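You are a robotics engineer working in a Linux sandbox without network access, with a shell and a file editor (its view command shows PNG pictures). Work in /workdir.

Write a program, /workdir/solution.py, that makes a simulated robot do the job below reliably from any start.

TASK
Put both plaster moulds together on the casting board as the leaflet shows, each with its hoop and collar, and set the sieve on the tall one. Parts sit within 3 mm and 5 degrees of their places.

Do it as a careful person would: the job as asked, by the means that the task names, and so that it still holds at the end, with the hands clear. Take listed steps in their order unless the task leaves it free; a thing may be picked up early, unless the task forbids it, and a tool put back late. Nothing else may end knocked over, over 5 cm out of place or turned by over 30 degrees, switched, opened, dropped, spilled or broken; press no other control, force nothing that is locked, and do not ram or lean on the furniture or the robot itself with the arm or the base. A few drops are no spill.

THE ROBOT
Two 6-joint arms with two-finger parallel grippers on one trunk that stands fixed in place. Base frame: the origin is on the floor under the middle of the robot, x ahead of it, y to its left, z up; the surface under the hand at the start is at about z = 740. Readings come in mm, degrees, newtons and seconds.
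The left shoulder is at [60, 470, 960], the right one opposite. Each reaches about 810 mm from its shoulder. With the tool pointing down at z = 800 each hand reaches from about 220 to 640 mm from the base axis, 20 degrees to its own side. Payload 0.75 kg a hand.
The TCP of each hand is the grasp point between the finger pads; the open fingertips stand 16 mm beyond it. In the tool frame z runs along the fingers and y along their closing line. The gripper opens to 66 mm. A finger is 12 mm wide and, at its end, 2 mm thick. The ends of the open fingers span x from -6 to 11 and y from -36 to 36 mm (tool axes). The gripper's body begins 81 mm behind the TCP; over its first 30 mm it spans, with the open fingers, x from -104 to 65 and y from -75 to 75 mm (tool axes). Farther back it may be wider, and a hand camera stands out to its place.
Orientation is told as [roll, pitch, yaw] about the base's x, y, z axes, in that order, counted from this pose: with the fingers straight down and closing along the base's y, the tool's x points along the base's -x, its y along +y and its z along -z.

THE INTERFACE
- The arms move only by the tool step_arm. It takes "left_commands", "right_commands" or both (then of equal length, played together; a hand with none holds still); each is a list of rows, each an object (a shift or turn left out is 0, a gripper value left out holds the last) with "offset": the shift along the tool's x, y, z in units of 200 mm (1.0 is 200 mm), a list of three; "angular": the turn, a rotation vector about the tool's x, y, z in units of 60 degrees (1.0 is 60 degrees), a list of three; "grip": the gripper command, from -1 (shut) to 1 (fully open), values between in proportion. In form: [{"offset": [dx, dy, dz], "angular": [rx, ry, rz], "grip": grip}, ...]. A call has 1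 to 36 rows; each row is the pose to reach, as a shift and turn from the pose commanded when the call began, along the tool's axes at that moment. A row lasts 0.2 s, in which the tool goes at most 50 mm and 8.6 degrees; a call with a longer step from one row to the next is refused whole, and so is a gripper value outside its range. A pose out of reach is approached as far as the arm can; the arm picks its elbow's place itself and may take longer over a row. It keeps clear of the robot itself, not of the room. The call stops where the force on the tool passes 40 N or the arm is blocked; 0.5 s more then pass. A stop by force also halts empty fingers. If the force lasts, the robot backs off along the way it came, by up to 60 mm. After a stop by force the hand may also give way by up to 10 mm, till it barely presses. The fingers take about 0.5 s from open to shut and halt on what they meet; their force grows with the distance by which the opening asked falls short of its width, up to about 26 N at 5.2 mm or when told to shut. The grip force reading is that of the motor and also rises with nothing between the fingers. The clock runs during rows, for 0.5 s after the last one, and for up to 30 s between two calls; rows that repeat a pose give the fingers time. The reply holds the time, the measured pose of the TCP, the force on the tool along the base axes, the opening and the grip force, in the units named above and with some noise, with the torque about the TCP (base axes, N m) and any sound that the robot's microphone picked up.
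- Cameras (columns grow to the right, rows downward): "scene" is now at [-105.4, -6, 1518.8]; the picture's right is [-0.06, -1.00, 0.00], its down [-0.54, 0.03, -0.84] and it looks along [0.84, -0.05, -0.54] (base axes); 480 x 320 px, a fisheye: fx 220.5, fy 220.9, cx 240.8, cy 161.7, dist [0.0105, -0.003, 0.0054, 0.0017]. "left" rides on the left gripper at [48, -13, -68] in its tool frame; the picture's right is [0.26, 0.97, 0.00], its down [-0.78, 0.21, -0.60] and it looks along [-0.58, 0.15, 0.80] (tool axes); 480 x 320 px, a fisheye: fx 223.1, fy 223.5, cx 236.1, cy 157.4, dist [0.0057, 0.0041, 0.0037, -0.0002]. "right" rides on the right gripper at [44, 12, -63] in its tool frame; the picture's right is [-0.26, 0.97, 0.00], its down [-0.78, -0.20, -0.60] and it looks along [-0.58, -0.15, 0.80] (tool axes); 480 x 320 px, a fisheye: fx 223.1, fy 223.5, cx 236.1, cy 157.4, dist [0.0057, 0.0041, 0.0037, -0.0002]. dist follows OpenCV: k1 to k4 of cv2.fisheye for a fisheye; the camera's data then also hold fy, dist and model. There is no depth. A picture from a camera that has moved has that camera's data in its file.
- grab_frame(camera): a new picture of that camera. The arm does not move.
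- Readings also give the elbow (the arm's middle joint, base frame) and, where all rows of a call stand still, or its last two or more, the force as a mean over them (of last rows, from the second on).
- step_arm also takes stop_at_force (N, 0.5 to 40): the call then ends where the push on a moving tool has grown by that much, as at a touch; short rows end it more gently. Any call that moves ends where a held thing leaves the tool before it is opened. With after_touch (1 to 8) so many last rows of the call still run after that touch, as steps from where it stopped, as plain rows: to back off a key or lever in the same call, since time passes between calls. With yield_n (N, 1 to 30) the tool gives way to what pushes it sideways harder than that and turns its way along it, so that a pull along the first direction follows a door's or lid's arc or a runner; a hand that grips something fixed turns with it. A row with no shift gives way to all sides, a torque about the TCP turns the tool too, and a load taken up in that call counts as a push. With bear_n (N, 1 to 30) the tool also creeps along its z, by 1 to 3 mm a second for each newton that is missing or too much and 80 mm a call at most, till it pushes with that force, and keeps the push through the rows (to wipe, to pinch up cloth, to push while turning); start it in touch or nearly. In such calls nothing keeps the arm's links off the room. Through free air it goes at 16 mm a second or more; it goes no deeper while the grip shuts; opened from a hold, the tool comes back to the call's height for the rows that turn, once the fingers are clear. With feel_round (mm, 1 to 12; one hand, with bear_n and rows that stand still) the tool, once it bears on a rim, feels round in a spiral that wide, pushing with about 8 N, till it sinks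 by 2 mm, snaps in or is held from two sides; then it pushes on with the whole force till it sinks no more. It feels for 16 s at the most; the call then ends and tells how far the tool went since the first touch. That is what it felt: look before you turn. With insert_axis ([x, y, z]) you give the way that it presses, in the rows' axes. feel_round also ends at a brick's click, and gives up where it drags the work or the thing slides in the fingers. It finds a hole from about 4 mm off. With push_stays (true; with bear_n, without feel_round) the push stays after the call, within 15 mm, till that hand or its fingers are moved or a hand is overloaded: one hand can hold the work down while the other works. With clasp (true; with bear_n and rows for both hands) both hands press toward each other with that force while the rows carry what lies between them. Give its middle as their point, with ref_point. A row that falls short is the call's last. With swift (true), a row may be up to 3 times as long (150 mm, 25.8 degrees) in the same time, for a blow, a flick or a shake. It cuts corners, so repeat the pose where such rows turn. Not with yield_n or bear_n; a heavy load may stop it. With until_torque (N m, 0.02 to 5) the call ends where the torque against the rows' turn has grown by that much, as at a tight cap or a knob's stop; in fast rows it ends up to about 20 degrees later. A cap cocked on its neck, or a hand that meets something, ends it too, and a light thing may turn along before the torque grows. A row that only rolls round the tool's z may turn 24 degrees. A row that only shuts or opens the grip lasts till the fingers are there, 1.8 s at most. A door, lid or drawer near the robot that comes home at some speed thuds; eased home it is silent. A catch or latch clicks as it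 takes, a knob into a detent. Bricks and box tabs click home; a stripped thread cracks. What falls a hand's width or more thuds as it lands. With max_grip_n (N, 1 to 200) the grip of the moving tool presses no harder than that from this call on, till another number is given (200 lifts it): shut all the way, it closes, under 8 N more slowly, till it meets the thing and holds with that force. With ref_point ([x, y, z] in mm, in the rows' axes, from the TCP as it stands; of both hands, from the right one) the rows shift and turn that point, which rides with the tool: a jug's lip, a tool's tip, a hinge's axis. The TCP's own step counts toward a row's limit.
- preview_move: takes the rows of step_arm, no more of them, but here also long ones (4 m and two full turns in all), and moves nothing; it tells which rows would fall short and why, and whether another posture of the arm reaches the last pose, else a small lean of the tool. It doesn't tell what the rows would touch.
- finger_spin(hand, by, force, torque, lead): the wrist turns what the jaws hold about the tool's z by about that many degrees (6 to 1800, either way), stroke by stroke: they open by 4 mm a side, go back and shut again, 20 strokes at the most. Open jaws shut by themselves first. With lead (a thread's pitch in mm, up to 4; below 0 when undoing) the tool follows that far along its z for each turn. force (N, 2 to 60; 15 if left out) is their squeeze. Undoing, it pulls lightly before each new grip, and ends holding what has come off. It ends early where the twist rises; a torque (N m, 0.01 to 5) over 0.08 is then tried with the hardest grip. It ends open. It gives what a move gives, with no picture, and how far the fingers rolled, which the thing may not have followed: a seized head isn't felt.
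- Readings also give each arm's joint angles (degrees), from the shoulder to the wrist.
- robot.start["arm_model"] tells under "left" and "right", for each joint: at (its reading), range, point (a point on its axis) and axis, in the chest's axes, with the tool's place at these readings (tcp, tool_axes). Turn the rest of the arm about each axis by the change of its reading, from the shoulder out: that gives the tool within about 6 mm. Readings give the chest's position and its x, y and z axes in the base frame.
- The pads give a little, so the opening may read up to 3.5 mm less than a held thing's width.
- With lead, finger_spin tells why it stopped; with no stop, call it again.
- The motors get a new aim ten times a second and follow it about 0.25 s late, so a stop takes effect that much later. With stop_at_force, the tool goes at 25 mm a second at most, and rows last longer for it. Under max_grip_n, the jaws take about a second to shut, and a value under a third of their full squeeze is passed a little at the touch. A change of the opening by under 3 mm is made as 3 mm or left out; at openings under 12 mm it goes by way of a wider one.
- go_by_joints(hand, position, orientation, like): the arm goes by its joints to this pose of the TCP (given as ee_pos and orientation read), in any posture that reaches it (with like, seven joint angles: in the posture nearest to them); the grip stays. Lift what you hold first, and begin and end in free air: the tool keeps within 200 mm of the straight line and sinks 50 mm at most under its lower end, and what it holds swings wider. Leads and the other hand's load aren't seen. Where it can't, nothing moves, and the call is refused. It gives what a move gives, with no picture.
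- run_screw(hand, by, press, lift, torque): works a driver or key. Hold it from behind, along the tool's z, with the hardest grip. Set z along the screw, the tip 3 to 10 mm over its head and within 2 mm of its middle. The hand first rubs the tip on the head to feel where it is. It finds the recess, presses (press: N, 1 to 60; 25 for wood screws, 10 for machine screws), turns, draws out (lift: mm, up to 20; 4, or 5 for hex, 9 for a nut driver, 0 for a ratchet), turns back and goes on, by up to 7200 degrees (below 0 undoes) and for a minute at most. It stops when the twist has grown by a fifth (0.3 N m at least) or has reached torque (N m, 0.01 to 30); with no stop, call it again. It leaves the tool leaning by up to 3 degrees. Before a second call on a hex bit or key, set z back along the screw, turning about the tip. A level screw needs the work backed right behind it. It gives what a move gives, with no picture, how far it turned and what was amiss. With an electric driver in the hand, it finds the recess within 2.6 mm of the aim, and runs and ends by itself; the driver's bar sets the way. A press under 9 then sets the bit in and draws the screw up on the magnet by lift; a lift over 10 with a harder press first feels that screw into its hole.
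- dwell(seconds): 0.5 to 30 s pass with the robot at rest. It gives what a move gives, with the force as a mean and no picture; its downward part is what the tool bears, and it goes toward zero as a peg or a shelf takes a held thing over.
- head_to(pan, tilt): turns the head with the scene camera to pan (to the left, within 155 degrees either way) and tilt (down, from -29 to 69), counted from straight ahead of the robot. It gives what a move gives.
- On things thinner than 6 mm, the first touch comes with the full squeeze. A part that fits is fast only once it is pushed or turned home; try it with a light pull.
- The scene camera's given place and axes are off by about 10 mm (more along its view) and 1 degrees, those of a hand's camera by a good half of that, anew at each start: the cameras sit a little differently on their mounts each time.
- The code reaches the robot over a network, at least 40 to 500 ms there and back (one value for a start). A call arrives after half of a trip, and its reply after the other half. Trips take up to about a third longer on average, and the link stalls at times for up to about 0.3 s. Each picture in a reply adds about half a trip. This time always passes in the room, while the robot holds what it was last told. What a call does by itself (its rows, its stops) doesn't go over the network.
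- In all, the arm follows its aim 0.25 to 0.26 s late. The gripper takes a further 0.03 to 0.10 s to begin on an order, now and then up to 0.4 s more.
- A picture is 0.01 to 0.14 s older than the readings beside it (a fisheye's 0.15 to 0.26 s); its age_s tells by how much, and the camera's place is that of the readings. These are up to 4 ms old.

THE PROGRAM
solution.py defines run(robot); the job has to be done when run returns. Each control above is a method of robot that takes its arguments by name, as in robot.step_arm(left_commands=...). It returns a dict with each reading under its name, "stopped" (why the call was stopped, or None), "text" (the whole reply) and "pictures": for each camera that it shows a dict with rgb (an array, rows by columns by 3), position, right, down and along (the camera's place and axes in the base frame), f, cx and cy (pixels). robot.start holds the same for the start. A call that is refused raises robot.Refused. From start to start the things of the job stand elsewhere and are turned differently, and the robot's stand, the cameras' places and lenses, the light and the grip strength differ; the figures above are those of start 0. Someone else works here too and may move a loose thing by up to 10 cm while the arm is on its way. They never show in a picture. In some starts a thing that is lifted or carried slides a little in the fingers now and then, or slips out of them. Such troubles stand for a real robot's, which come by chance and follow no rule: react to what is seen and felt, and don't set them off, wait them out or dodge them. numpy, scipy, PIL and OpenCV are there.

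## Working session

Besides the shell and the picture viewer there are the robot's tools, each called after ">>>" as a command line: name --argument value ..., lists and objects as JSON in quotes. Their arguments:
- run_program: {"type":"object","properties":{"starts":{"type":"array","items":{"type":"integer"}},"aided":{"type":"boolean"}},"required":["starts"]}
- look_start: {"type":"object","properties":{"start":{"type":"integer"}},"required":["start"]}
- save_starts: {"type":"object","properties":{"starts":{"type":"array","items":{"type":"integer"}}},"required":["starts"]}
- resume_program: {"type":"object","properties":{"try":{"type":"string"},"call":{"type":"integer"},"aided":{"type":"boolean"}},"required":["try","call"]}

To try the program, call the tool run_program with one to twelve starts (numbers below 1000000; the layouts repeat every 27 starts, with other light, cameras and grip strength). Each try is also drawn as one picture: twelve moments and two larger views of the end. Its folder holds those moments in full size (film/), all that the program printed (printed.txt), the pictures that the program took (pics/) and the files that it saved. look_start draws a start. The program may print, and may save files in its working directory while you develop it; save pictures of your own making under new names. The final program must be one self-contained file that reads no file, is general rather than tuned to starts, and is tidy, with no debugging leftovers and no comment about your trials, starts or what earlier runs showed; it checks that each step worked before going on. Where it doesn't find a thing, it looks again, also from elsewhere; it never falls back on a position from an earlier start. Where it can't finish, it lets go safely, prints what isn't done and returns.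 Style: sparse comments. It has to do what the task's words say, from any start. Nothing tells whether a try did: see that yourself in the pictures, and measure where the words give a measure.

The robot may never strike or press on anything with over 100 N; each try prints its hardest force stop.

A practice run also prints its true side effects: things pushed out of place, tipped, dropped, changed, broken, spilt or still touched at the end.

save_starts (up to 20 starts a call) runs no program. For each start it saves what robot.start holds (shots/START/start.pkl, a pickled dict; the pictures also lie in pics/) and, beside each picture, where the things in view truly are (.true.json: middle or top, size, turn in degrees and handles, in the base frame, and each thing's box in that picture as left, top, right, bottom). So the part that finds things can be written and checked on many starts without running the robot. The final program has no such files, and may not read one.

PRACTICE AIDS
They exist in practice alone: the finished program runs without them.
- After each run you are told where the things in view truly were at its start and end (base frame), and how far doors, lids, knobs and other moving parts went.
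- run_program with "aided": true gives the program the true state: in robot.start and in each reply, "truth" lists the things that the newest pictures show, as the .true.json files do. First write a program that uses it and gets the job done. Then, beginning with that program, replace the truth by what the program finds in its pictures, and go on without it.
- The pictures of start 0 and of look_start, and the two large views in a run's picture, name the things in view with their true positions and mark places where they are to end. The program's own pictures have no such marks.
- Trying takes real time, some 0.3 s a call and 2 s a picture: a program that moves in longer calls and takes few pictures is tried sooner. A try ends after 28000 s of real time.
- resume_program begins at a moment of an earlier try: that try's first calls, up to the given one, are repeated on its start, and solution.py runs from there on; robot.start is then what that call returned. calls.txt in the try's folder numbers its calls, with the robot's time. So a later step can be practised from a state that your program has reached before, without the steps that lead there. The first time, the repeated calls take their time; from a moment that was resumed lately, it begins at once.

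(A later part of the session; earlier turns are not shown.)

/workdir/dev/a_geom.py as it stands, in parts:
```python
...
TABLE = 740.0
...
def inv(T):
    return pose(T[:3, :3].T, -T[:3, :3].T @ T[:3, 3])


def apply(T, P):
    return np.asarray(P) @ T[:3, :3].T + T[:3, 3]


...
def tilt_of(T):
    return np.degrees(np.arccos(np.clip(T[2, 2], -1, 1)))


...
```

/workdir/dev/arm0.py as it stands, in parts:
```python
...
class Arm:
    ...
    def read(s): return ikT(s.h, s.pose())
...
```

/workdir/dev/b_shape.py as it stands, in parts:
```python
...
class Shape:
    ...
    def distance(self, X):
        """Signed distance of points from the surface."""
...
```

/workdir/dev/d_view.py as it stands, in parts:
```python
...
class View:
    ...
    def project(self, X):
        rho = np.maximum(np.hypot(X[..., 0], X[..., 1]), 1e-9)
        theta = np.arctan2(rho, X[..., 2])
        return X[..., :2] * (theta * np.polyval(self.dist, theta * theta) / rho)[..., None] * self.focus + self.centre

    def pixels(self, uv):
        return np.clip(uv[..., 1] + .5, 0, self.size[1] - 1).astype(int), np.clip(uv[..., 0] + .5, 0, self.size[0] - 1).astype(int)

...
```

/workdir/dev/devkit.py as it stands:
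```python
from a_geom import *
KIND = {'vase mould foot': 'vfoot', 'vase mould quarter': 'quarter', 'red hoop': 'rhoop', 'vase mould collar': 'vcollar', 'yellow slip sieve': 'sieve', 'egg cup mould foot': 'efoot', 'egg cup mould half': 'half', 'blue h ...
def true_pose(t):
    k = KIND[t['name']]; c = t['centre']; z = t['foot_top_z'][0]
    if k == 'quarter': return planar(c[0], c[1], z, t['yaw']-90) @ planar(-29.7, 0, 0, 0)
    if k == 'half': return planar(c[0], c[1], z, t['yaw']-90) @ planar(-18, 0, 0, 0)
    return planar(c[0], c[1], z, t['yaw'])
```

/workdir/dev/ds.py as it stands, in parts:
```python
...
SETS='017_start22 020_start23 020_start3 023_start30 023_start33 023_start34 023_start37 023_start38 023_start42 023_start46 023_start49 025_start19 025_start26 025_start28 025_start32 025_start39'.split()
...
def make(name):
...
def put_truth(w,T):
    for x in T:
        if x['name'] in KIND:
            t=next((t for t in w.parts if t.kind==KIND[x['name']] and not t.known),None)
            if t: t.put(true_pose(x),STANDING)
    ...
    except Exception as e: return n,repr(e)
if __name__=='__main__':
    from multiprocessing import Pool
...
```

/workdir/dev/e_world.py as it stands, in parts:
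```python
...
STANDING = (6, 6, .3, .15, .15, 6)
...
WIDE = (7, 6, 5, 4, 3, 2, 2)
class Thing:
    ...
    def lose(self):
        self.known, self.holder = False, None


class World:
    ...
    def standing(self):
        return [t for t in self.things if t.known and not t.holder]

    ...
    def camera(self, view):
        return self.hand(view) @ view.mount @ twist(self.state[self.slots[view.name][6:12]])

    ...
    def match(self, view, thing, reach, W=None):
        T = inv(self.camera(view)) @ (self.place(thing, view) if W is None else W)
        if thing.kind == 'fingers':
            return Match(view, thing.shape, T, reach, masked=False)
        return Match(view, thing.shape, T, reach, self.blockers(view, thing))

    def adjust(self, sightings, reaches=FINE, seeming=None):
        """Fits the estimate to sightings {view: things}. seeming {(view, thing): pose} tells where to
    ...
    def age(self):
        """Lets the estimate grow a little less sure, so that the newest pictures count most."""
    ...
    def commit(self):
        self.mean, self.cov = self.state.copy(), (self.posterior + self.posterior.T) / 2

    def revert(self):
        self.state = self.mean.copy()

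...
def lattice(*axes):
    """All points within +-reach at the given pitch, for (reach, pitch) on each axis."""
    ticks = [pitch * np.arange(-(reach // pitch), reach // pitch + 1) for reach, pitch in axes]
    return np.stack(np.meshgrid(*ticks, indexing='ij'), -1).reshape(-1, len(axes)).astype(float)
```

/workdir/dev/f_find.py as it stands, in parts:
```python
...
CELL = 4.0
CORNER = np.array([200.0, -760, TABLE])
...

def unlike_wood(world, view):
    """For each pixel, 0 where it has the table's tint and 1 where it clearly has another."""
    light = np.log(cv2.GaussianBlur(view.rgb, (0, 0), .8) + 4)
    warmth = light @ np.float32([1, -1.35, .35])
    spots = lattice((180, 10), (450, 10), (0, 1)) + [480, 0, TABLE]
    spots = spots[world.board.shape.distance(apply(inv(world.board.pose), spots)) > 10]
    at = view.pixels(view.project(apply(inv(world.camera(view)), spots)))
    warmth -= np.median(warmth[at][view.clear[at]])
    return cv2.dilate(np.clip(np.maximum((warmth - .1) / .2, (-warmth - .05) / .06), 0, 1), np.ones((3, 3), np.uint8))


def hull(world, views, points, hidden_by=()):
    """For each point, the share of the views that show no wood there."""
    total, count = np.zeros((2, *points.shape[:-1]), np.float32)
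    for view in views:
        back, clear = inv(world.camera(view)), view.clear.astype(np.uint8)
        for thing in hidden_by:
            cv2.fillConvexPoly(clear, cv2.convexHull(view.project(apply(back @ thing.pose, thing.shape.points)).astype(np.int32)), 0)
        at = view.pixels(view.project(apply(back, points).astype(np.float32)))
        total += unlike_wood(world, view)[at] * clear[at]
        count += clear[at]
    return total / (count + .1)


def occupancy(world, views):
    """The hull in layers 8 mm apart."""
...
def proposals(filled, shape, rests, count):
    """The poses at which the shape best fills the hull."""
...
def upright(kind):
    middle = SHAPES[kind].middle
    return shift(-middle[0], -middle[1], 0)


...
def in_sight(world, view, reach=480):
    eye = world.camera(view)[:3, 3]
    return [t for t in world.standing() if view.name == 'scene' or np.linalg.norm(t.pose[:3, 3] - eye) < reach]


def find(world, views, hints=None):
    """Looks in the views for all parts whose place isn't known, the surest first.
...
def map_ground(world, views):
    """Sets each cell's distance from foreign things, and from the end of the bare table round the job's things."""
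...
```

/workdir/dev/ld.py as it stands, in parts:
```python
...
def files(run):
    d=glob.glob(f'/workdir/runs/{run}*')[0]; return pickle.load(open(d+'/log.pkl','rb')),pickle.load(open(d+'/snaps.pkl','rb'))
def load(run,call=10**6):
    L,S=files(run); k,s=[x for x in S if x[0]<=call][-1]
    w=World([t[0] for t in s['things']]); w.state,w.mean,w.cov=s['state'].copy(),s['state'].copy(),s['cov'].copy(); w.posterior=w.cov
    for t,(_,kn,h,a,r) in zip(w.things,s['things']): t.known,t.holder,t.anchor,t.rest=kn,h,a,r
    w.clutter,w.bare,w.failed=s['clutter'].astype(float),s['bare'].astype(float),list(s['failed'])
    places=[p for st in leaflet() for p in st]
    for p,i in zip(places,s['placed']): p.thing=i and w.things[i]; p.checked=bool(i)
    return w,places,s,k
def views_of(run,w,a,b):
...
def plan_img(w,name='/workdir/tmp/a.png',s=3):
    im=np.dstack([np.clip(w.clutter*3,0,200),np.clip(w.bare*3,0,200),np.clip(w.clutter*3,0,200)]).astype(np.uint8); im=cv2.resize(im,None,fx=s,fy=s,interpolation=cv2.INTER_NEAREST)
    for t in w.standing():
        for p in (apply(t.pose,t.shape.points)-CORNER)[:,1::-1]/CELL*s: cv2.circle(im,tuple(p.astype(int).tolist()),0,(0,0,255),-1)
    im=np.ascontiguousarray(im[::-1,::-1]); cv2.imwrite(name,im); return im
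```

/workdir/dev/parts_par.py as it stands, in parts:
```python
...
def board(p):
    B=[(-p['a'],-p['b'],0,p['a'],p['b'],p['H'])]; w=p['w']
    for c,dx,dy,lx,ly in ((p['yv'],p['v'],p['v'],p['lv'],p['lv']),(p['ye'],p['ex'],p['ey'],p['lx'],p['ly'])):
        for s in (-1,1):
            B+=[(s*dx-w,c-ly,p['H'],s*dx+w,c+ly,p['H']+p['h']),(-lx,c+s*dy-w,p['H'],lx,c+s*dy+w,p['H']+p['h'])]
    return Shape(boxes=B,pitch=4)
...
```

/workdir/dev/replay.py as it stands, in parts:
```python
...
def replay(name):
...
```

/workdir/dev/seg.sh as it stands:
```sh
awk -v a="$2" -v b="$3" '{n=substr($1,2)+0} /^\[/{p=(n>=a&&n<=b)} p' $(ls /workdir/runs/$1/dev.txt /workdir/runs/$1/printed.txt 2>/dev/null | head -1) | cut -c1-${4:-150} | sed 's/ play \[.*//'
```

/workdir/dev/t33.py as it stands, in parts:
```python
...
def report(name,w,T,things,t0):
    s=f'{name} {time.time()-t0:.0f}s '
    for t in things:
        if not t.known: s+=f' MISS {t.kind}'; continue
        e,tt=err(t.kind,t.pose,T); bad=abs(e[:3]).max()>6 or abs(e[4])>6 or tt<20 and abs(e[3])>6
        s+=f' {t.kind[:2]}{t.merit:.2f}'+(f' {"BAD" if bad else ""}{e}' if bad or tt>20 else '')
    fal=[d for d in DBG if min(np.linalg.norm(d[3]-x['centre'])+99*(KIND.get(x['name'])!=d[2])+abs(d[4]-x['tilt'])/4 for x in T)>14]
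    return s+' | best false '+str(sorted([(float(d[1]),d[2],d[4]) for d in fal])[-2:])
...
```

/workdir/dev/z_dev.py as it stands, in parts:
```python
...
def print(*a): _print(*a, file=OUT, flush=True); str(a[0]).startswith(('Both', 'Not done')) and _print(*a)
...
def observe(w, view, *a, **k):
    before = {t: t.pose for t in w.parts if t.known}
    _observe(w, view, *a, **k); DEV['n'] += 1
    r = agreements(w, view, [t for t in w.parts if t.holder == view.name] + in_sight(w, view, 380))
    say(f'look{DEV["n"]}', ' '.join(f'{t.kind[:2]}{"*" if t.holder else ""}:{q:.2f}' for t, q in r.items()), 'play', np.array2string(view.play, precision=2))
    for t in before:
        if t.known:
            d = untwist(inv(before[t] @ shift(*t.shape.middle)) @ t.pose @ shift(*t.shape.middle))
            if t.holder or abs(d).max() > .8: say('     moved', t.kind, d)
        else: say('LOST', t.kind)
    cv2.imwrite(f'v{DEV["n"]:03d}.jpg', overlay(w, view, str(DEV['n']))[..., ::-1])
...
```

View /workdir/tmp/a.png

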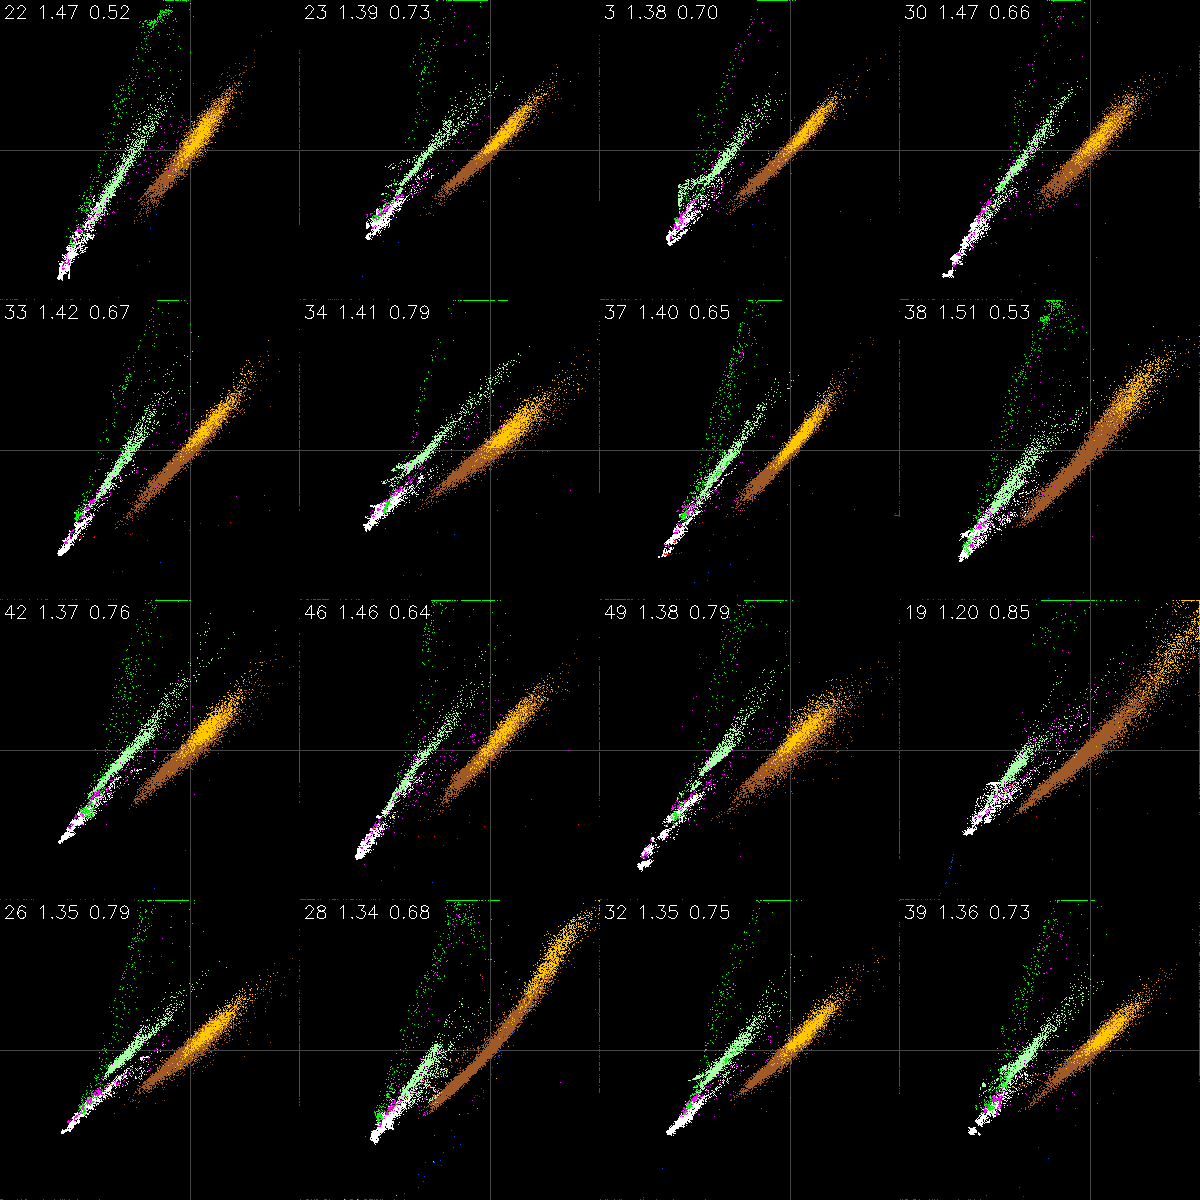

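```bash
cd /workdir/dev; export OMP_NUM_THREADS=1 OPENBLAS_NUM_THREADS=1; bash seg.sh 025_start37 214 330 170 | grep -v settle | head -50; cat > t46.py <<'EOF'
from ld import *
run='025_start37'; L,S=files(run); print([k for k,_ in S])
w,places,s,k=load(run,323); V=views_of(run,w,k-62,k)[-17:]; print(k,[v.k for v in V])
ims=[]
for v in V:
    uv=v.project(apply(inv(w.camera(v)),np.array([450.,415,740])))
    if v.clear[v.pixels(uv)] and len(ims)<12:
        a=np.clip(255*(v.rgb/255)**.7,0,255).astype(np.uint8)[...,::-1].copy(); cv2.circle(a,tuple(uv.astype(int).tolist()),3,(0,0,255),-1)
        for t in w.standing():
            if t.kind=='quarter': cv2.polylines(a,[cv2.convexHull(v.project(apply(inv(w.camera(v))@t.pose,t.shape.points)).astype(np.int32))],True,(0,255,0))
        ims.append(cv2.resize(cv2.getRectSubPix(a,(130,130),tuple(uv.tolist())),None,fx=2,fy=2))
while len(ims)%4: ims.append(ims[0]*0)
cv2.imwrite('/workdir/tmp/a.png',np.vstack([np.hstack(ims[i:i+4]) for i in range(0,len(ims),4)]))
EOF
python3 t46.py
```

```text
[214 470s] look18 bo:0.76 vf:0.68 ef:0.62 ha:0.68 qu:0.74 ec:0.62
[214 470s]   PUT efoot ok error [-0.3  1.1  0.5 -0.1  0.6 -0.3] est [474.2 -77.8 772.3] truth ([474.0, -80.0, 772.0], 90.0, 0)
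[214 470s] PICK half right at [ 491.7 -270.3  770.7] lean 10 w 15.2 cost 2.1 to [474.2 -77.8 772. ] real 574
[218 476s] look19 bo:0.64 ef:0.62 ha:0.55 bh:0.65 si:0.83
[223 485s] look20 bo:0.68 ef:0.71 ha:0.62 bh:0.65 si:0.85
[228 494s] look21 ha*:0.67 bo:0.63 ef:0.69 bh:0.67 si:0.86
[228 494s]      moved half [ 1.5  0.5 -0.3 -0.1 -0.1 -4.4]
[228 494s]   width 15.4 inhand-nominal [ 0.3  0.7 -1.1 -0.9 -0.1  4.1]
[232 505s] look22 ha*:0.62 bo:0.79 vf:0.70 ef:0.76 qu:0.44 ec:0.52
[232 505s]      moved half [-0.2 -0.1 -0.1  0.1 -0.1  0.1]
[236 512s] look23 ha*:0.62 bo:0.71 vf:0.70 ef:0.68 qu:0.42 ec:0.59
[236 512s]      moved half [-0.   0.  -0.3  0.  -0.1 -0.2]
[240 516s] look24 ha*:0.65 bo:0.71 vf:0.72 ef:0.74 qu:0.41 ec:0.62
[240 516s]      moved half [ 0.  -0.1 -0.1 -0.1 -0.2 -0.1]
[245 521s] look25 ha*:0.56 bo:0.78 vf:0.70 ef:0.31 ec:0.64
[245 521s]      moved half [-0.1 -0.1  0.   0.2  0.   0.1]
[245 521s] LOST quarter
[245 521s]   SEAT False [-0.2 -1.3 -5.6 -0.7  0.5  0.2] J [ 40.1  60.7  45.9   3.1  65.1 138.2]
[248 526s] look26 ha*:0.65 bo:0.76 vf:0.71 ef:0.65 ec:0.60
[248 526s]      moved half [-0.  -0.   0.1 -0.4  0.2 -0. ]
[252 530s] look27 ha*:0.63 bo:0.79 vf:0.69 ef:0.71 ec:0.61
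[252 530s]      moved half [ 0.   0.   0.1 -0.1 -0.   0. ]
[257 535s] look28 ha*:0.60 bo:0.78 vf:0.71 ef:0.73 ec:0.66
[257 535s]      moved half [-0.  -0.  -0.  -0.1  0.1  0.1]
[257 535s]   SEAT True [ 1.1 -0.4  0.2  0.   0.1 -0.1] J [ 40.1  61.1  45.8   3.3  64.9 137.8]
[265 547s] look29 bo:0.89 vf:0.68 ef:0.64 ha:0.45 qu:0.77 ec:0.52
[265 547s]   PUT half ok error [ 0. -0.  0.  0.  0.  0.] est [493.3 -77.3 802.1] truth ([495.0, -79.0, 802.0], 91.0, 0)
[323 681s] SEARCH [('quarter', (array([ 319., -109.,  793.]), 0))]
[323 681s] PICK half right at [ 295.  -404.3  770.8] lean 15 w 15.2 cost 1.7 to [474.9 -77.5 772. ] real 779
[327 721s] look30 ha:0.62
[61, 71, 131, 174, 214, 265, 323, 366, 378, 415, 457, 498]
323 [268, 272, 275, 278, 282, 285, 288, 291, 294, 299, 302, 305, 309, 312, 315, 318, 321]
```

View /workdir/tmp/a.png

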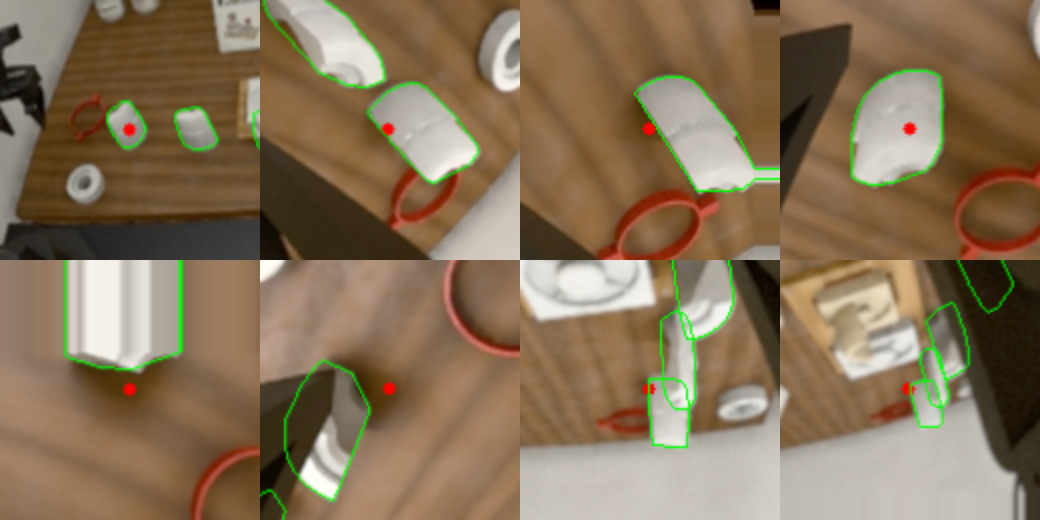

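```bash
cd /workdir/dev; export OMP_NUM_THREADS=1 OPENBLAS_NUM_THREADS=1; python3 - <<'EOF'
s=open('f_find.py').read()
a=s.index('def unlike_wood'); b=s.index('def hull')
s=s[:a]+'''def unlike_wood(world, view):
    """For each pixel, 0 where it has the table's tint, in sheen or shade, and 1 where it clearly has another."""
    tint = -np.diff(np.log(cv2.GaussianBlur(view.rgb, (0, 0), .8) + 4))
    spots = lattice((180, 10), (450, 10), (0, 1)) + [480, 0, TABLE]
    spots = spots[world.board.shape.distance(apply(inv(world.board.pose), spots)) > 10]
    at = view.pixels(view.project(apply(inv(world.camera(view)), spots)))
    tint -= np.median(tint[at][view.clear[at]], 0)
    warmth = tint[..., 0] - .35 * np.minimum(tint[..., 1], .25)
    return cv2.dilate(np.clip(np.maximum((warmth - .2) / .2, (-warmth - .05) / .06), 0, 1), np.ones((3, 3), np.uint8))


'''+s[b:]
s=s.replace('''        at = view.pixels(view.project(apply(back, points).astype(np.float32)))
''','''        clear = cv2.erode(clear, np.ones((3, 3), np.uint8))
        at = view.pixels(view.project(apply(back, points).astype(np.float32)))
''')
open('f_find.py','w').write(s)
EOF
cat > t47.py <<'EOF'
from ds import *
import f_find
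DBG=[]; _v=f_find.verify
def verify(world,views,thing,W,spread):
    r=_v(world,views,thing,W,spread); DBG.append((thing.kind,apply(r[0],thing.shape.middle),r[1],tilt_of(r[0]))); return r
f_find.verify=verify
def go(n):
    DBG.clear(); t0=time.time(); w,V,T=make(n); find(w,V,[] if 'lying' in sys.argv else None); w.commit(); map_ground(w,V); s=f'{n} {time.time()-t0:.0f}s'
    d=lambda k,m,tl:min(np.linalg.norm(m-x['centre'])+99*(KIND.get(x['name'])!=k)+abs(tl-x['tilt'])/4 for x in T)
    for t in w.parts:
        if not t.known: s+=f' MISS {t.kind} '+str([(round(a,2),m.round()) for k,m,a,tl in DBG if k==t.kind and d(k,m,tl)<15][-1:]); continue
        e=d(t.kind,t.middle,tilt_of(t.pose)); s+=f' {t.kind[:2]}'+'%.2f'%max(a for k,m,a,tl in DBG if k==t.kind and np.linalg.norm(m-t.middle)<15)+(f' BAD{e:.0f}' if e>12 else '')
    s+=' | false '+str(sorted([(round(float(a),2),k,m.round().tolist()) for k,m,a,tl in DBG if d(k,m,tl)>15])[-1:])
    im=plan_img(w,f'/workdir/tmp/m_{n}.png',1); cv2.putText(im,n[9:],(3,18),0,.6,(255,255,255),1); return s,im
if __name__=='__main__':
    from multiprocessing import Pool
    ims=[]
    for s,im in Pool(2).imap(go,[a for a in sys.argv[1:] if '_' in a] or SETS): print(s,flush=True); ims.append(im)
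    while len(ims)%4: ims.append(ims[0]*0)
    cv2.imwrite('/workdir/tmp/a.png',np.vstack([np.hstack(ims[i:i+4]) for i in range(0,len(ims),4)]))
EOF
time python3 t47.py
```

```text
017_start22 29s vf0.66 ef0.70 ha0.73 ha0.70 qu0.69 qu0.66 qu0.68 qu0.62 bh0.67 rh0.62 ec0.64 vc0.66 si0.68 | false [(0.41, 'half', [356.0, -445.0, 770.0])]
020_start23 29s vf0.68 ef0.62 ha0.68 ha0.60 qu0.76 qu0.70 qu0.63 qu0.70 bh0.67 rh0.71 ec0.59 vc0.66 si0.81 | false [(0.43, 'efoot', [646.0, 294.0, 756.0])]
020_start3 31s vf0.66 ef0.65 ha0.67 ha0.63 qu0.67 qu0.64 qu0.77 qu0.72 bh0.71 rh0.67 ec0.66 vc0.67 si0.78 | false [(0.37, 'efoot', [562.0, 195.0, 756.0])]
023_start30 37s vf0.66 ef0.69 ha0.60 ha0.59 qu0.69 qu0.69 qu0.68 qu0.70 bh0.59 rh0.59 ec0.67 vc0.64 si0.75 | false [(0.38, 'sieve', [641.0, -457.0, 757.0])]
023_start33 31s vf0.71 ef0.75 ha0.72 ha0.66 qu0.77 qu0.71 qu0.74 qu0.61 bh0.70 rh0.65 ec0.68 vc0.65 si0.69 | false [(0.46, 'efoot', [636.0, 306.0, 756.0])]
023_start34 39s vf0.60 ef0.66 ha0.65 ha0.65 qu0.66 qu0.63 qu0.60 qu0.58 bh0.62 rh0.57 ec0.59 vc0.57 si0.67 | false [(0.35, 'quarter', [852.0, 570.0, 793.0])]
023_start37 42s vf0.72 ef0.53 ha0.53 ha0.54 qu0.70 qu0.67 qu0.57 qu0.59 bh0.57 rh0.72 ec0.58 vc0.68 si0.64 | false [(0.37, 'efoot', [574.0, 259.0, 756.0])]
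023_start38 28s vf0.70 ef0.69 ha0.71 ha0.71 qu0.75 qu0.61 qu0.62 qu0.74 bh0.73 rh0.59 ec0.65 vc0.63 si0.81 | false [(0.41, 'sieve', [344.0, -330.0, 757.0])]
023_start42 20s vf0.69 ef0.69 ha0.65 ha0.66 qu0.80 qu0.80 qu0.71 qu0.71 bh0.77 rh0.67 ec0.64 vc0.79 si0.78 | false [(0.42, 'efoot', [815.0, 180.0, 756.0])]
023_start46 34s vf0.63 ef0.65 ha0.70 ha0.65 qu0.65 qu0.61 qu0.59 qu0.56 bh0.80 rh0.56 ec0.61 vc0.63 si0.79 | false [(0.33, 'quarter', [847.0, 498.0, 793.0])]
023_start49 31s vf0.66 ef0.64 ha0.74 ha0.71 qu0.71 qu0.63 qu0.75 qu0.66 bh0.69 rh0.60 ec0.60 vc0.70 si0.73 | false [(0.37, 'quarter', [849.0, 501.0, 793.0])]
025_start19 43s vf0.64 ef0.65 ha0.69 ha0.65 qu0.61 qu0.62 qu0.54 qu0.53 bh0.75 rh0.56 ec0.63 vc0.64 MISS sieve [] | false [(0.35, 'vcollar', [598.0, -302.0, 755.0])]
025_start26 43s vf0.67 ef0.60 ha0.53 ha0.51 qu0.72 qu0.62 qu0.61 qu0.69 bh0.54 rh0.67 ec0.50 vc0.57 si0.66 | false [(0.36, 'ecollar', [769.0, -290.0, 752.0])]
025_start28 57s vf0.65 ef0.54 ha0.46 ha0.52 qu0.65 qu0.65 qu0.58 qu0.55 bh0.56 rh0.56 ec0.48 vc0.60 MISS sieve [] | false [(0.39, 'efoot', [593.0, 326.0, 756.0])]
025_start32 26s vf0.69 ef0.71 ha0.76 ha0.74 qu0.77 qu0.75 qu0.75 qu0.71 bh0.82 rh0.72 ec0.68 vc0.71 si0.86 | false [(0.45, 'half', [837.0, 104.0, 770.0])]
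025_start39 32s vf0.60 ef0.71 ha0.67 ha0.66 qu0.64 qu0.75 qu0.76 qu0.67 bh0.63 rh0.71 ec0.61 vc0.61 si0.66 | false [(0.38, 'vfoot', [806.0, -775.0, 756.0])]
real	4m45.432s
user	8m55.934s
sys	0m10.452s
```

View /workdir/tmp/a.png

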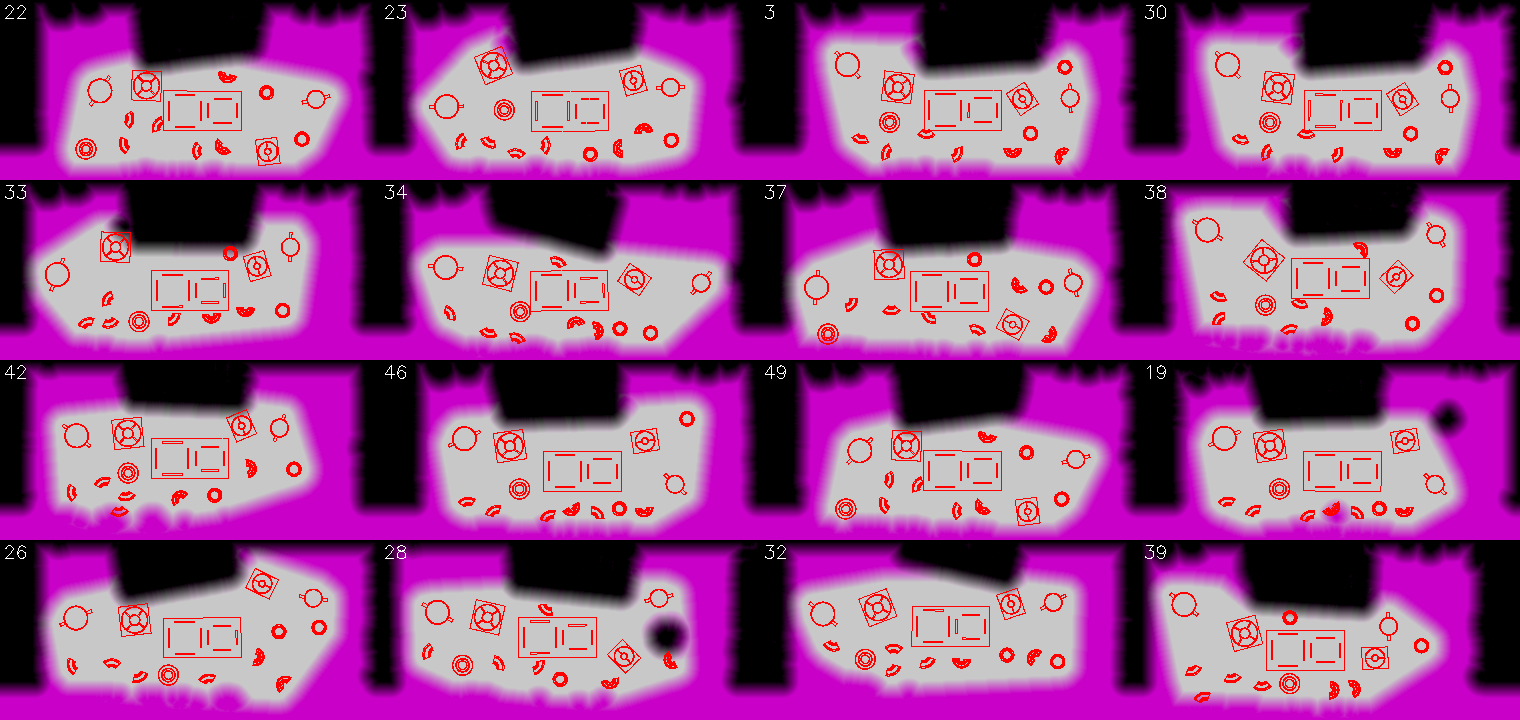

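```bash
cd /workdir/dev; export OMP_NUM_THREADS=1 OPENBLAS_NUM_THREADS=1; cat > t48.py <<'EOF'
from ds import *
rows=[]
for n in ('025_start19','025_start28'):
    w,V,T=make(n); put_truth(w,T); w.adjust({v:in_sight(w,v) for v in V},WIDE); t=w.parts[-1]; assert t.kind=='sieve'; c=t.middle; print(c)
    f=occupancy(w,V); i,j=((c-CORNER)[:2]/CELL).astype(int); print((f[i-9:i+10:2,j-9:j+10:2,1]*9).round().astype(int))
    W=t.pose; t.lose()
    print([(round(float(s),2),W_[:2,3]) for s,W_ in proposals(f,t.shape,[upright('sieve')],14)]); print(verify(w,V,t,W,STANDING)[1])
    A,B=[],[]
    for v in sorted(V,key=lambda v:-w.match(v,t,2,W).seen)[:7]:
        uv=tuple(v.project(apply(inv(w.camera(v)),c)).tolist()); print(v.name,v.rgb[int(uv[1]),int(uv[0])],end=' ')
        A.append(cv2.resize(cv2.getRectSubPix(np.clip(255*(v.rgb/255)**.7,0,255).astype(np.uint8)[...,::-1],(100,100),uv),None,fx=2,fy=2))
        B.append(cv2.resize(cv2.getRectSubPix(np.dstack([(unlike_wood(w,v)*255).astype(np.uint8)]*3),(100,100),uv),None,fx=2,fy=2))
    rows+=[np.hstack(A),np.hstack(B)]
cv2.imwrite('/workdir/tmp/a.png',np.vstack(rows))
EOF
python3 t48.py
```

```text
[ 685.2 -468.1  756.9]
[[0 0 0 0 0 0 0 0 0 0]
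 [0 0 0 0 2 4 5 3 1 0]
 [0 0 0 0 3 4 5 6 4 1]
 [0 0 0 3 4 5 6 5 3 0]
 [0 0 4 5 6 5 4 3 2 0]
 [0 0 2 3 6 5 4 3 1 0]
 [0 0 0 0 0 2 2 0 0 0]
 [0 0 0 0 0 0 0 0 0 0]
 [0 0 0 0 0 0 0 0 0 0]
 [0 0 0 0 0 0 0 0 0 0]]
[(0.48, array([620., 216.])), (0.47, array([ 324., -196.])), (0.46, array([ 624., -320.])), (0.45, array([ 580., -324.])), (0.41, array([388., 208.])), (0.4, array([360., 416.])), (0.4, array([548., 204.])), (0.4, array([ 720., -148.])), (0.4, array([ 612., -272.])), (0.4, array([632., 284.])), (0.4, array([324., 316.])), (0.39, array([648., 448.])), (0.39, array([596., 480.])), (0.38, array([ 320., -284.]))]
0.7067505669916263
right [14. 12.  3.] right [54. 46.  0.] right [110.  98.  10.] left [75. 59.  0.] left [92. 74.  3.] scene [71. 54.  1.] left [81. 64.  1.] [ 523.7 -382.2  756.8]
[[0 0 0 0 0 0 0 0 0 0]
 [0 0 0 0 0 0 0 0 0 0]
 [0 0 2 1 5 4 3 1 0 0]
 [0 3 4 6 8 8 8 5 0 0]
 [0 3 6 9 9 9 8 9 0 0]
 [0 6 6 9 9 9 8 8 7 0]
 [0 6 6 9 9 9 9 8 5 0]
 [0 5 5 8 8 8 8 7 2 0]
 [0 5 3 5 7 6 4 0 0 0]
 [0 2 4 2 1 2 0 0 0 0]]
[(0.46, array([ 452., -248.])), (0.45, array([664., 356.])), (0.45, array([640., 292.])), (0.45, array([ 484., -212.])), (0.45, array([364.,  40.])), (0.44, array([ 436., -408.])), (0.44, array([ 528., -384.])), (0.4, array([ 724., -188.])), (0.38, array([404., 436.])), (0.38, array([640.,  96.])), (0.37, array([672., 556.])), (0.37, array([476., 572.])), (0.36, array([580., 368.])), (0.35, array([608., 492.]))]
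0.5847236499134856
right [85. 89. 85.] right [45. 44. 34.] right [77. 78. 70.] right [68. 71. 65.] left [136. 111.   2.] scene [63. 50.  0.] right [171. 138.   0.] 
```

View /workdir/tmp/a.png

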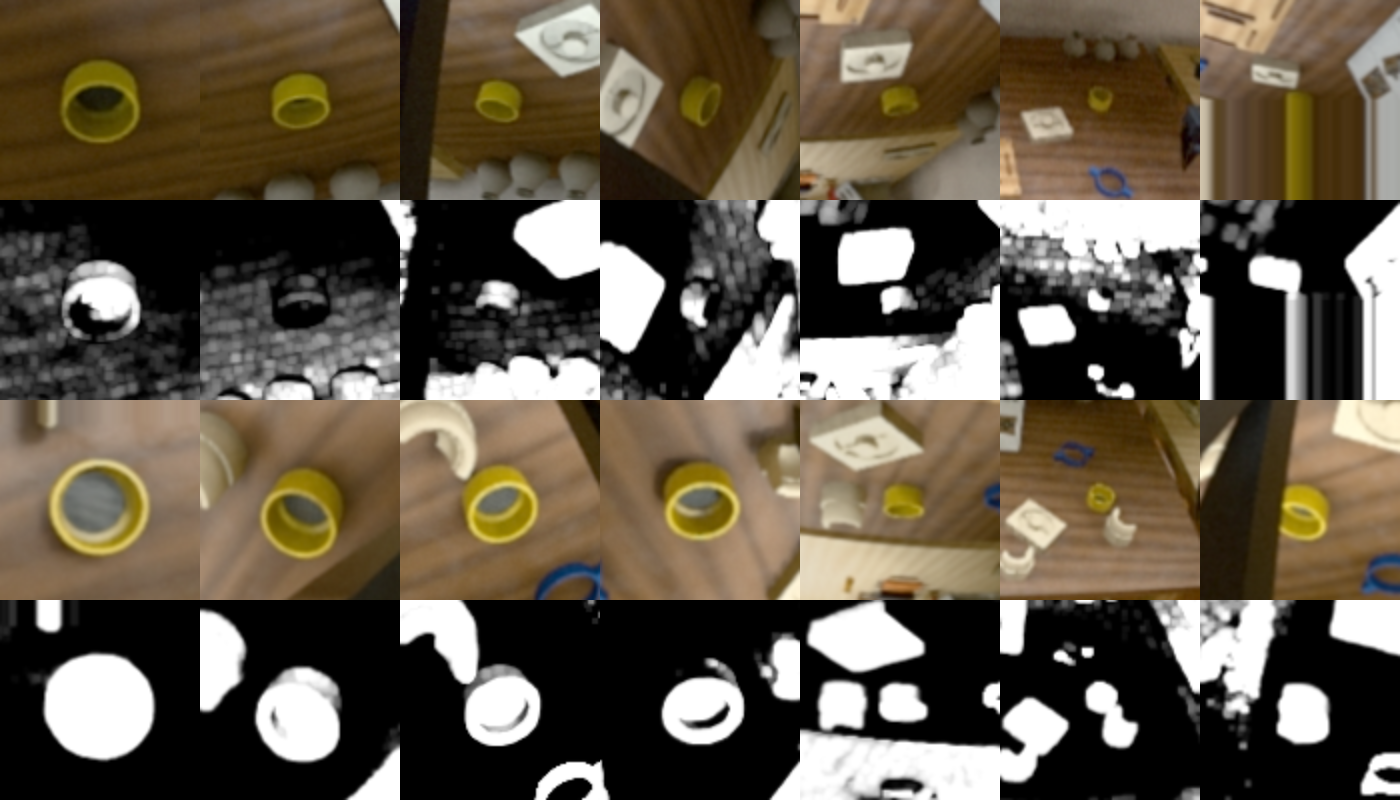

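```bash
cd /workdir/dev; export OMP_NUM_THREADS=1 OPENBLAS_NUM_THREADS=1; python3 - <<'EOF'
s=open('f_find.py').read()
s=s.replace('''    tint = -np.diff(np.log(cv2.GaussianBlur(view.rgb, (0, 0), .8) + 4))
''','''    red, green, blue = cv2.split(cv2.GaussianBlur(view.rgb, (0, 0), .8) + 3)
    warmth = np.log(red / green) + .45 * np.minimum(blue / green, 1.4)
''').replace('''    tint -= np.median(tint[at][view.clear[at]], 0)
    warmth = tint[..., 0] - .35 * np.minimum(tint[..., 1], .25)
''','''    warmth -= np.median(warmth[at][view.clear[at]])
''').replace('(warmth - .2) / .2','(warmth - .15) / .2')
open('f_find.py','w').write(s)
EOF
python3 t48.py; cp /workdir/tmp/a.png /workdir/tmp/b.png; python3 t47.py 025_start19 025_start28 023_start38 023_start37 023_start34 017_start22 023_start42 025_start26
```

```text
[ 685.2 -468.1  756.9]
[[0 0 0 0 1 5 7 6 2 0]
 [0 0 5 9 9 9 9 9 6 2]
 [0 0 9 9 9 9 9 9 9 6]
 [0 3 9 9 9 9 9 9 9 9]
 [0 9 9 9 9 9 9 9 9 9]
 [0 9 9 9 9 9 9 9 9 9]
 [2 9 9 9 9 9 9 9 9 9]
 [6 9 9 9 9 9 9 9 9 4]
 [6 9 9 9 9 9 9 9 3 0]
 [2 9 9 9 9 9 5 2 0 0]]
[(0.5, array([ 324., -200.])), (0.48, array([620., 216.])), (0.46, array([ 624., -324.])), (0.45, array([ 696., -476.])), (0.44, array([ 584., -328.])), (0.4, array([548., 204.])), (0.4, array([388., 208.])), (0.4, array([632., 284.])), (0.4, array([ 612., -272.])), (0.39, array([324., 316.])), (0.39, array([632., 388.])), (0.39, array([ 720., -148.])), (0.39, array([596., 476.])), (0.39, array([364., 420.]))]
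0.7067505669916263
right [14. 12.  3.] right [54. 46.  0.] right [110.  98.  10.] left [75. 59.  0.] left [92. 74.  3.] scene [71. 54.  1.] left [81. 64.  1.] [ 523.7 -382.2  756.8]
[[0 0 0 0 0 0 0 0 0 0]
 [0 0 0 0 0 0 0 0 0 0]
 [0 0 6 7 9 9 6 3 0 0]
 [0 8 9 9 9 9 9 9 6 0]
 [2 9 9 9 9 9 9 9 9 0]
 [2 9 9 9 9 9 9 9 9 0]
 [3 9 9 9 9 9 9 9 9 2]
 [2 9 9 9 9 9 9 9 9 0]
 [2 6 9 9 9 9 9 9 9 0]
 [0 2 6 6 9 9 9 9 0 0]]
[(0.55, array([ 528., -384.])), (0.5, array([ 452., -248.])), (0.49, array([ 484., -216.])), (0.47, array([364.,  40.])), (0.45, array([664., 356.])), (0.45, array([640., 292.])), (0.45, array([ 436., -408.])), (0.39, array([ 724., -188.])), (0.38, array([404., 436.])), (0.36, array([664., 580.])), (0.36, array([476., 576.])), (0.36, array([640.,  96.])), (0.36, array([580., 368.])), (0.35, array([ 824., -212.]))]
0.5847236499134856
right [85. 89. 85.] right [45. 44. 34.] right [77. 78. 70.] right [68. 71. 65.] left [136. 111.   2.] scene [63. 50.  0.] right [171. 138.   0.] 025_start19 34s vf0.64 ef0.65 ha0.69 ha0.65 qu0.61 qu0.62 qu0.55 qu0.53 bh0.75 rh0.56 ec0.63 vc0.64 si0.69 | false [(0.35, 'sieve', [327.0, -202.0, 757.0])]
025_start28 49s vf0.65 ef0.53 ha0.57 ha0.49 qu0.65 qu0.65 qu0.55 qu0.58 bh0.56 rh0.56 ec0.48 vc0.60 si0.59 | false [(0.39, 'efoot', [593.0, 326.0, 756.0])]
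023_start38 24s vf0.70 ef0.69 ha0.72 ha0.71 qu0.75 qu0.62 qu0.74 qu0.72 bh0.73 rh0.58 ec0.65 vc0.63 si0.81 | false [(0.42, 'ecollar', [458.0, -426.0, 752.0])]
023_start37 38s vf0.72 ef0.53 ha0.53 ha0.54 qu0.70 qu0.67 qu0.57 qu0.59 bh0.57 rh0.72 ec0.58 vc0.68 si0.64 | false [(0.37, 'efoot', [574.0, 259.0, 756.0])]
023_start34 31s vf0.57 ef0.65 ha0.65 ha0.65 qu0.66 qu0.63 qu0.60 qu0.57 bh0.62 rh0.57 ec0.59 vc0.57 si0.67 | false [(0.44, 'ecollar', [307.0, -326.0, 752.0])]
017_start22 28s vf0.67 ef0.70 ha0.73 ha0.70 qu0.66 qu0.69 qu0.70 qu0.62 bh0.67 rh0.62 ec0.64 vc0.66 si0.68 | false [(0.41, 'half', [356.0, -445.0, 770.0])]
023_start42 20s vf0.69 ef0.69 ha0.65 ha0.66 qu0.80 qu0.80 qu0.71 qu0.71 bh0.77 rh0.67 ec0.64 vc0.79 si0.78 | false [(0.42, 'efoot', [815.0, 180.0, 756.0])]
025_start26 40s vf0.64 ef0.61 ha0.55 ha0.52 qu0.72 qu0.62 qu0.61 qu0.68 bh0.53 rh0.64 ec0.53 vc0.57 si0.63 | false [(0.39, 'half', [834.0, -141.0, 770.0])]
```

View /workdir/tmp/a.png

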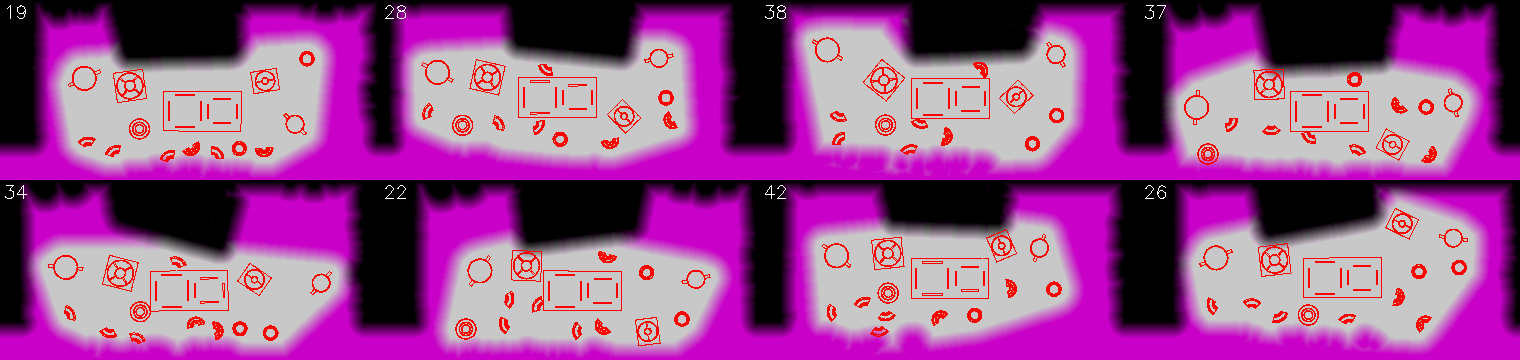

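```bash
cd /workdir/dev; export OMP_NUM_THREADS=1 OPENBLAS_NUM_THREADS=1
cat > t49.py <<'EOF'
from ld import *
import f_find
DBG=[]; _v=f_find.verify
def verify(world,views,thing,W,spread):
    r=_v(world,views,thing,W,spread); DBG.append((thing.kind,apply(W,thing.shape.middle).round(),round(tilt_of(W)),apply(r[0],thing.shape.middle).round(),round(r[1],2),round(tilt_of(r[0])))); return r
f_find.verify=verify
run=sys.argv[1]; L,S=files(run); print([k for k,_ in S]); call=int(sys.argv[2])
k1=next(k for k,_ in S if k>call); w,places,s,k=load(run,call); V=views_of(run,w,k,k1)[-17:]; print(k,k1,len(V),[(t.kind) for t in w.parts if not t.known],[(a,b[:3,3]) for a,b in s['hints']])
w.age(); w.adjust({v:in_sight(w,v) for v in V}); w.revert(); miss=[t for t in w.parts if not t.known]
T=[t for v in V for t in L['log'][v.k][2].get('truth',[]) if t['name'] in KIND and t['tilt']>20][-1:]; print(T)
t0=time.time(); find(w,V,s['hints']); print(time.time()-t0)
for d in DBG[:14]: print(d)
print([(t.kind,t.known and t.middle) for t in miss])
c=np.array(T[0]['centre'],float); A,B=[],[]
def sc(v):
    uv=v.project(apply(inv(w.camera(v)),c)); return np.linalg.norm(w.camera(v)[:3,3]-c)+999*(not v.clear[v.pixels(uv)])
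for v in sorted(V,key=sc)[:7]:
    uv=tuple(v.project(apply(inv(w.camera(v)),c)).tolist()); a=np.clip(255*(v.rgb/255)**.7,0,255).astype(np.uint8)[...,::-1].copy()
    A.append(cv2.resize(cv2.getRectSubPix(a,(130,130),uv),None,fx=1.6,fy=1.6))
    for t in miss:
        if t.known:
            m=w.match(v,t,2)
            for u in m.spots-m.offsets[:,None]*m.normals: a[int(u[1]+.5),int(u[0]+.5)]=(0,255,0)
    B.append(cv2.resize(cv2.getRectSubPix(a,(130,130),uv),None,fx=1.6,fy=1.6))
cv2.imwrite('/workdir/tmp/a.png',np.vstack([np.hstack(A),np.hstack(B)]))
EOF
python3 t49.py 025_start34 80
```

```text
[61, 77, 135, 184, 229, 269, 312, 352, 393, 430, 442]
77 135 17 ['quarter'] [('quarter', array([531.7, 100.6, 835.8]))]
[{'name': 'vase mould quarter', 'centre': [552.0, 17.0, 769.0], 'size': [69.0, 34.0, 100.0], 'yaw': 110.0, 'tilt': 73, 'foot_top_z': [730.0, 807.0]}]
79.6085057258606
('quarter', array([563., 106., 888.]), 6, array([578., 113., 887.]), np.float64(0.19), 6)
('quarter', array([836., 568., 793.]), 0, array([854., 566., 794.]), np.float64(0.4), 6)
('quarter', array([ 704., -136.,  793.]), 0, array([ 717., -134.,  794.]), np.float64(0.26), 1)
('quarter', array([840., 248., 793.]), 0, array([825., 243., 794.]), np.float64(0.37), 1)
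('quarter', array([676., -88., 758.]), 90, array([662., -88., 761.]), np.float64(0.36), 94)
('quarter', array([812., 260., 758.]), 90, array([803., 250., 756.]), np.float64(0.31), 91)
('quarter', array([ 788., -144.,  758.]), 90, array([ 775., -131.,  756.]), np.float64(0.28), 91)
('quarter', array([551.,   2., 777.]), 90, array([554.,  17., 776.]), np.float64(0.29), 88)
('quarter', array([805., 265., 762.]), 90, array([787., 271., 763.]), np.float64(0.38), 85)
('quarter', array([669., -95., 762.]), 90, array([683., -87., 762.]), np.float64(0.43), 91)
('quarter', array([572.,  20., 773.]), 90, array([556.,  21., 771.]), np.float64(0.34), 84)
('quarter', array([668., -96., 758.]), 90, array([678., -90., 755.]), np.float64(0.36), 88)
('quarter', array([ 792., -128.,  758.]), 90, array([ 790., -126.,  757.]), np.float64(0.29), 93)
('quarter', array([571.,  14., 777.]), 90, array([557.,   5., 776.]), np.float64(0.23), 92)
[('quarter', array([859.6, 569.7, 793.4]))]
```

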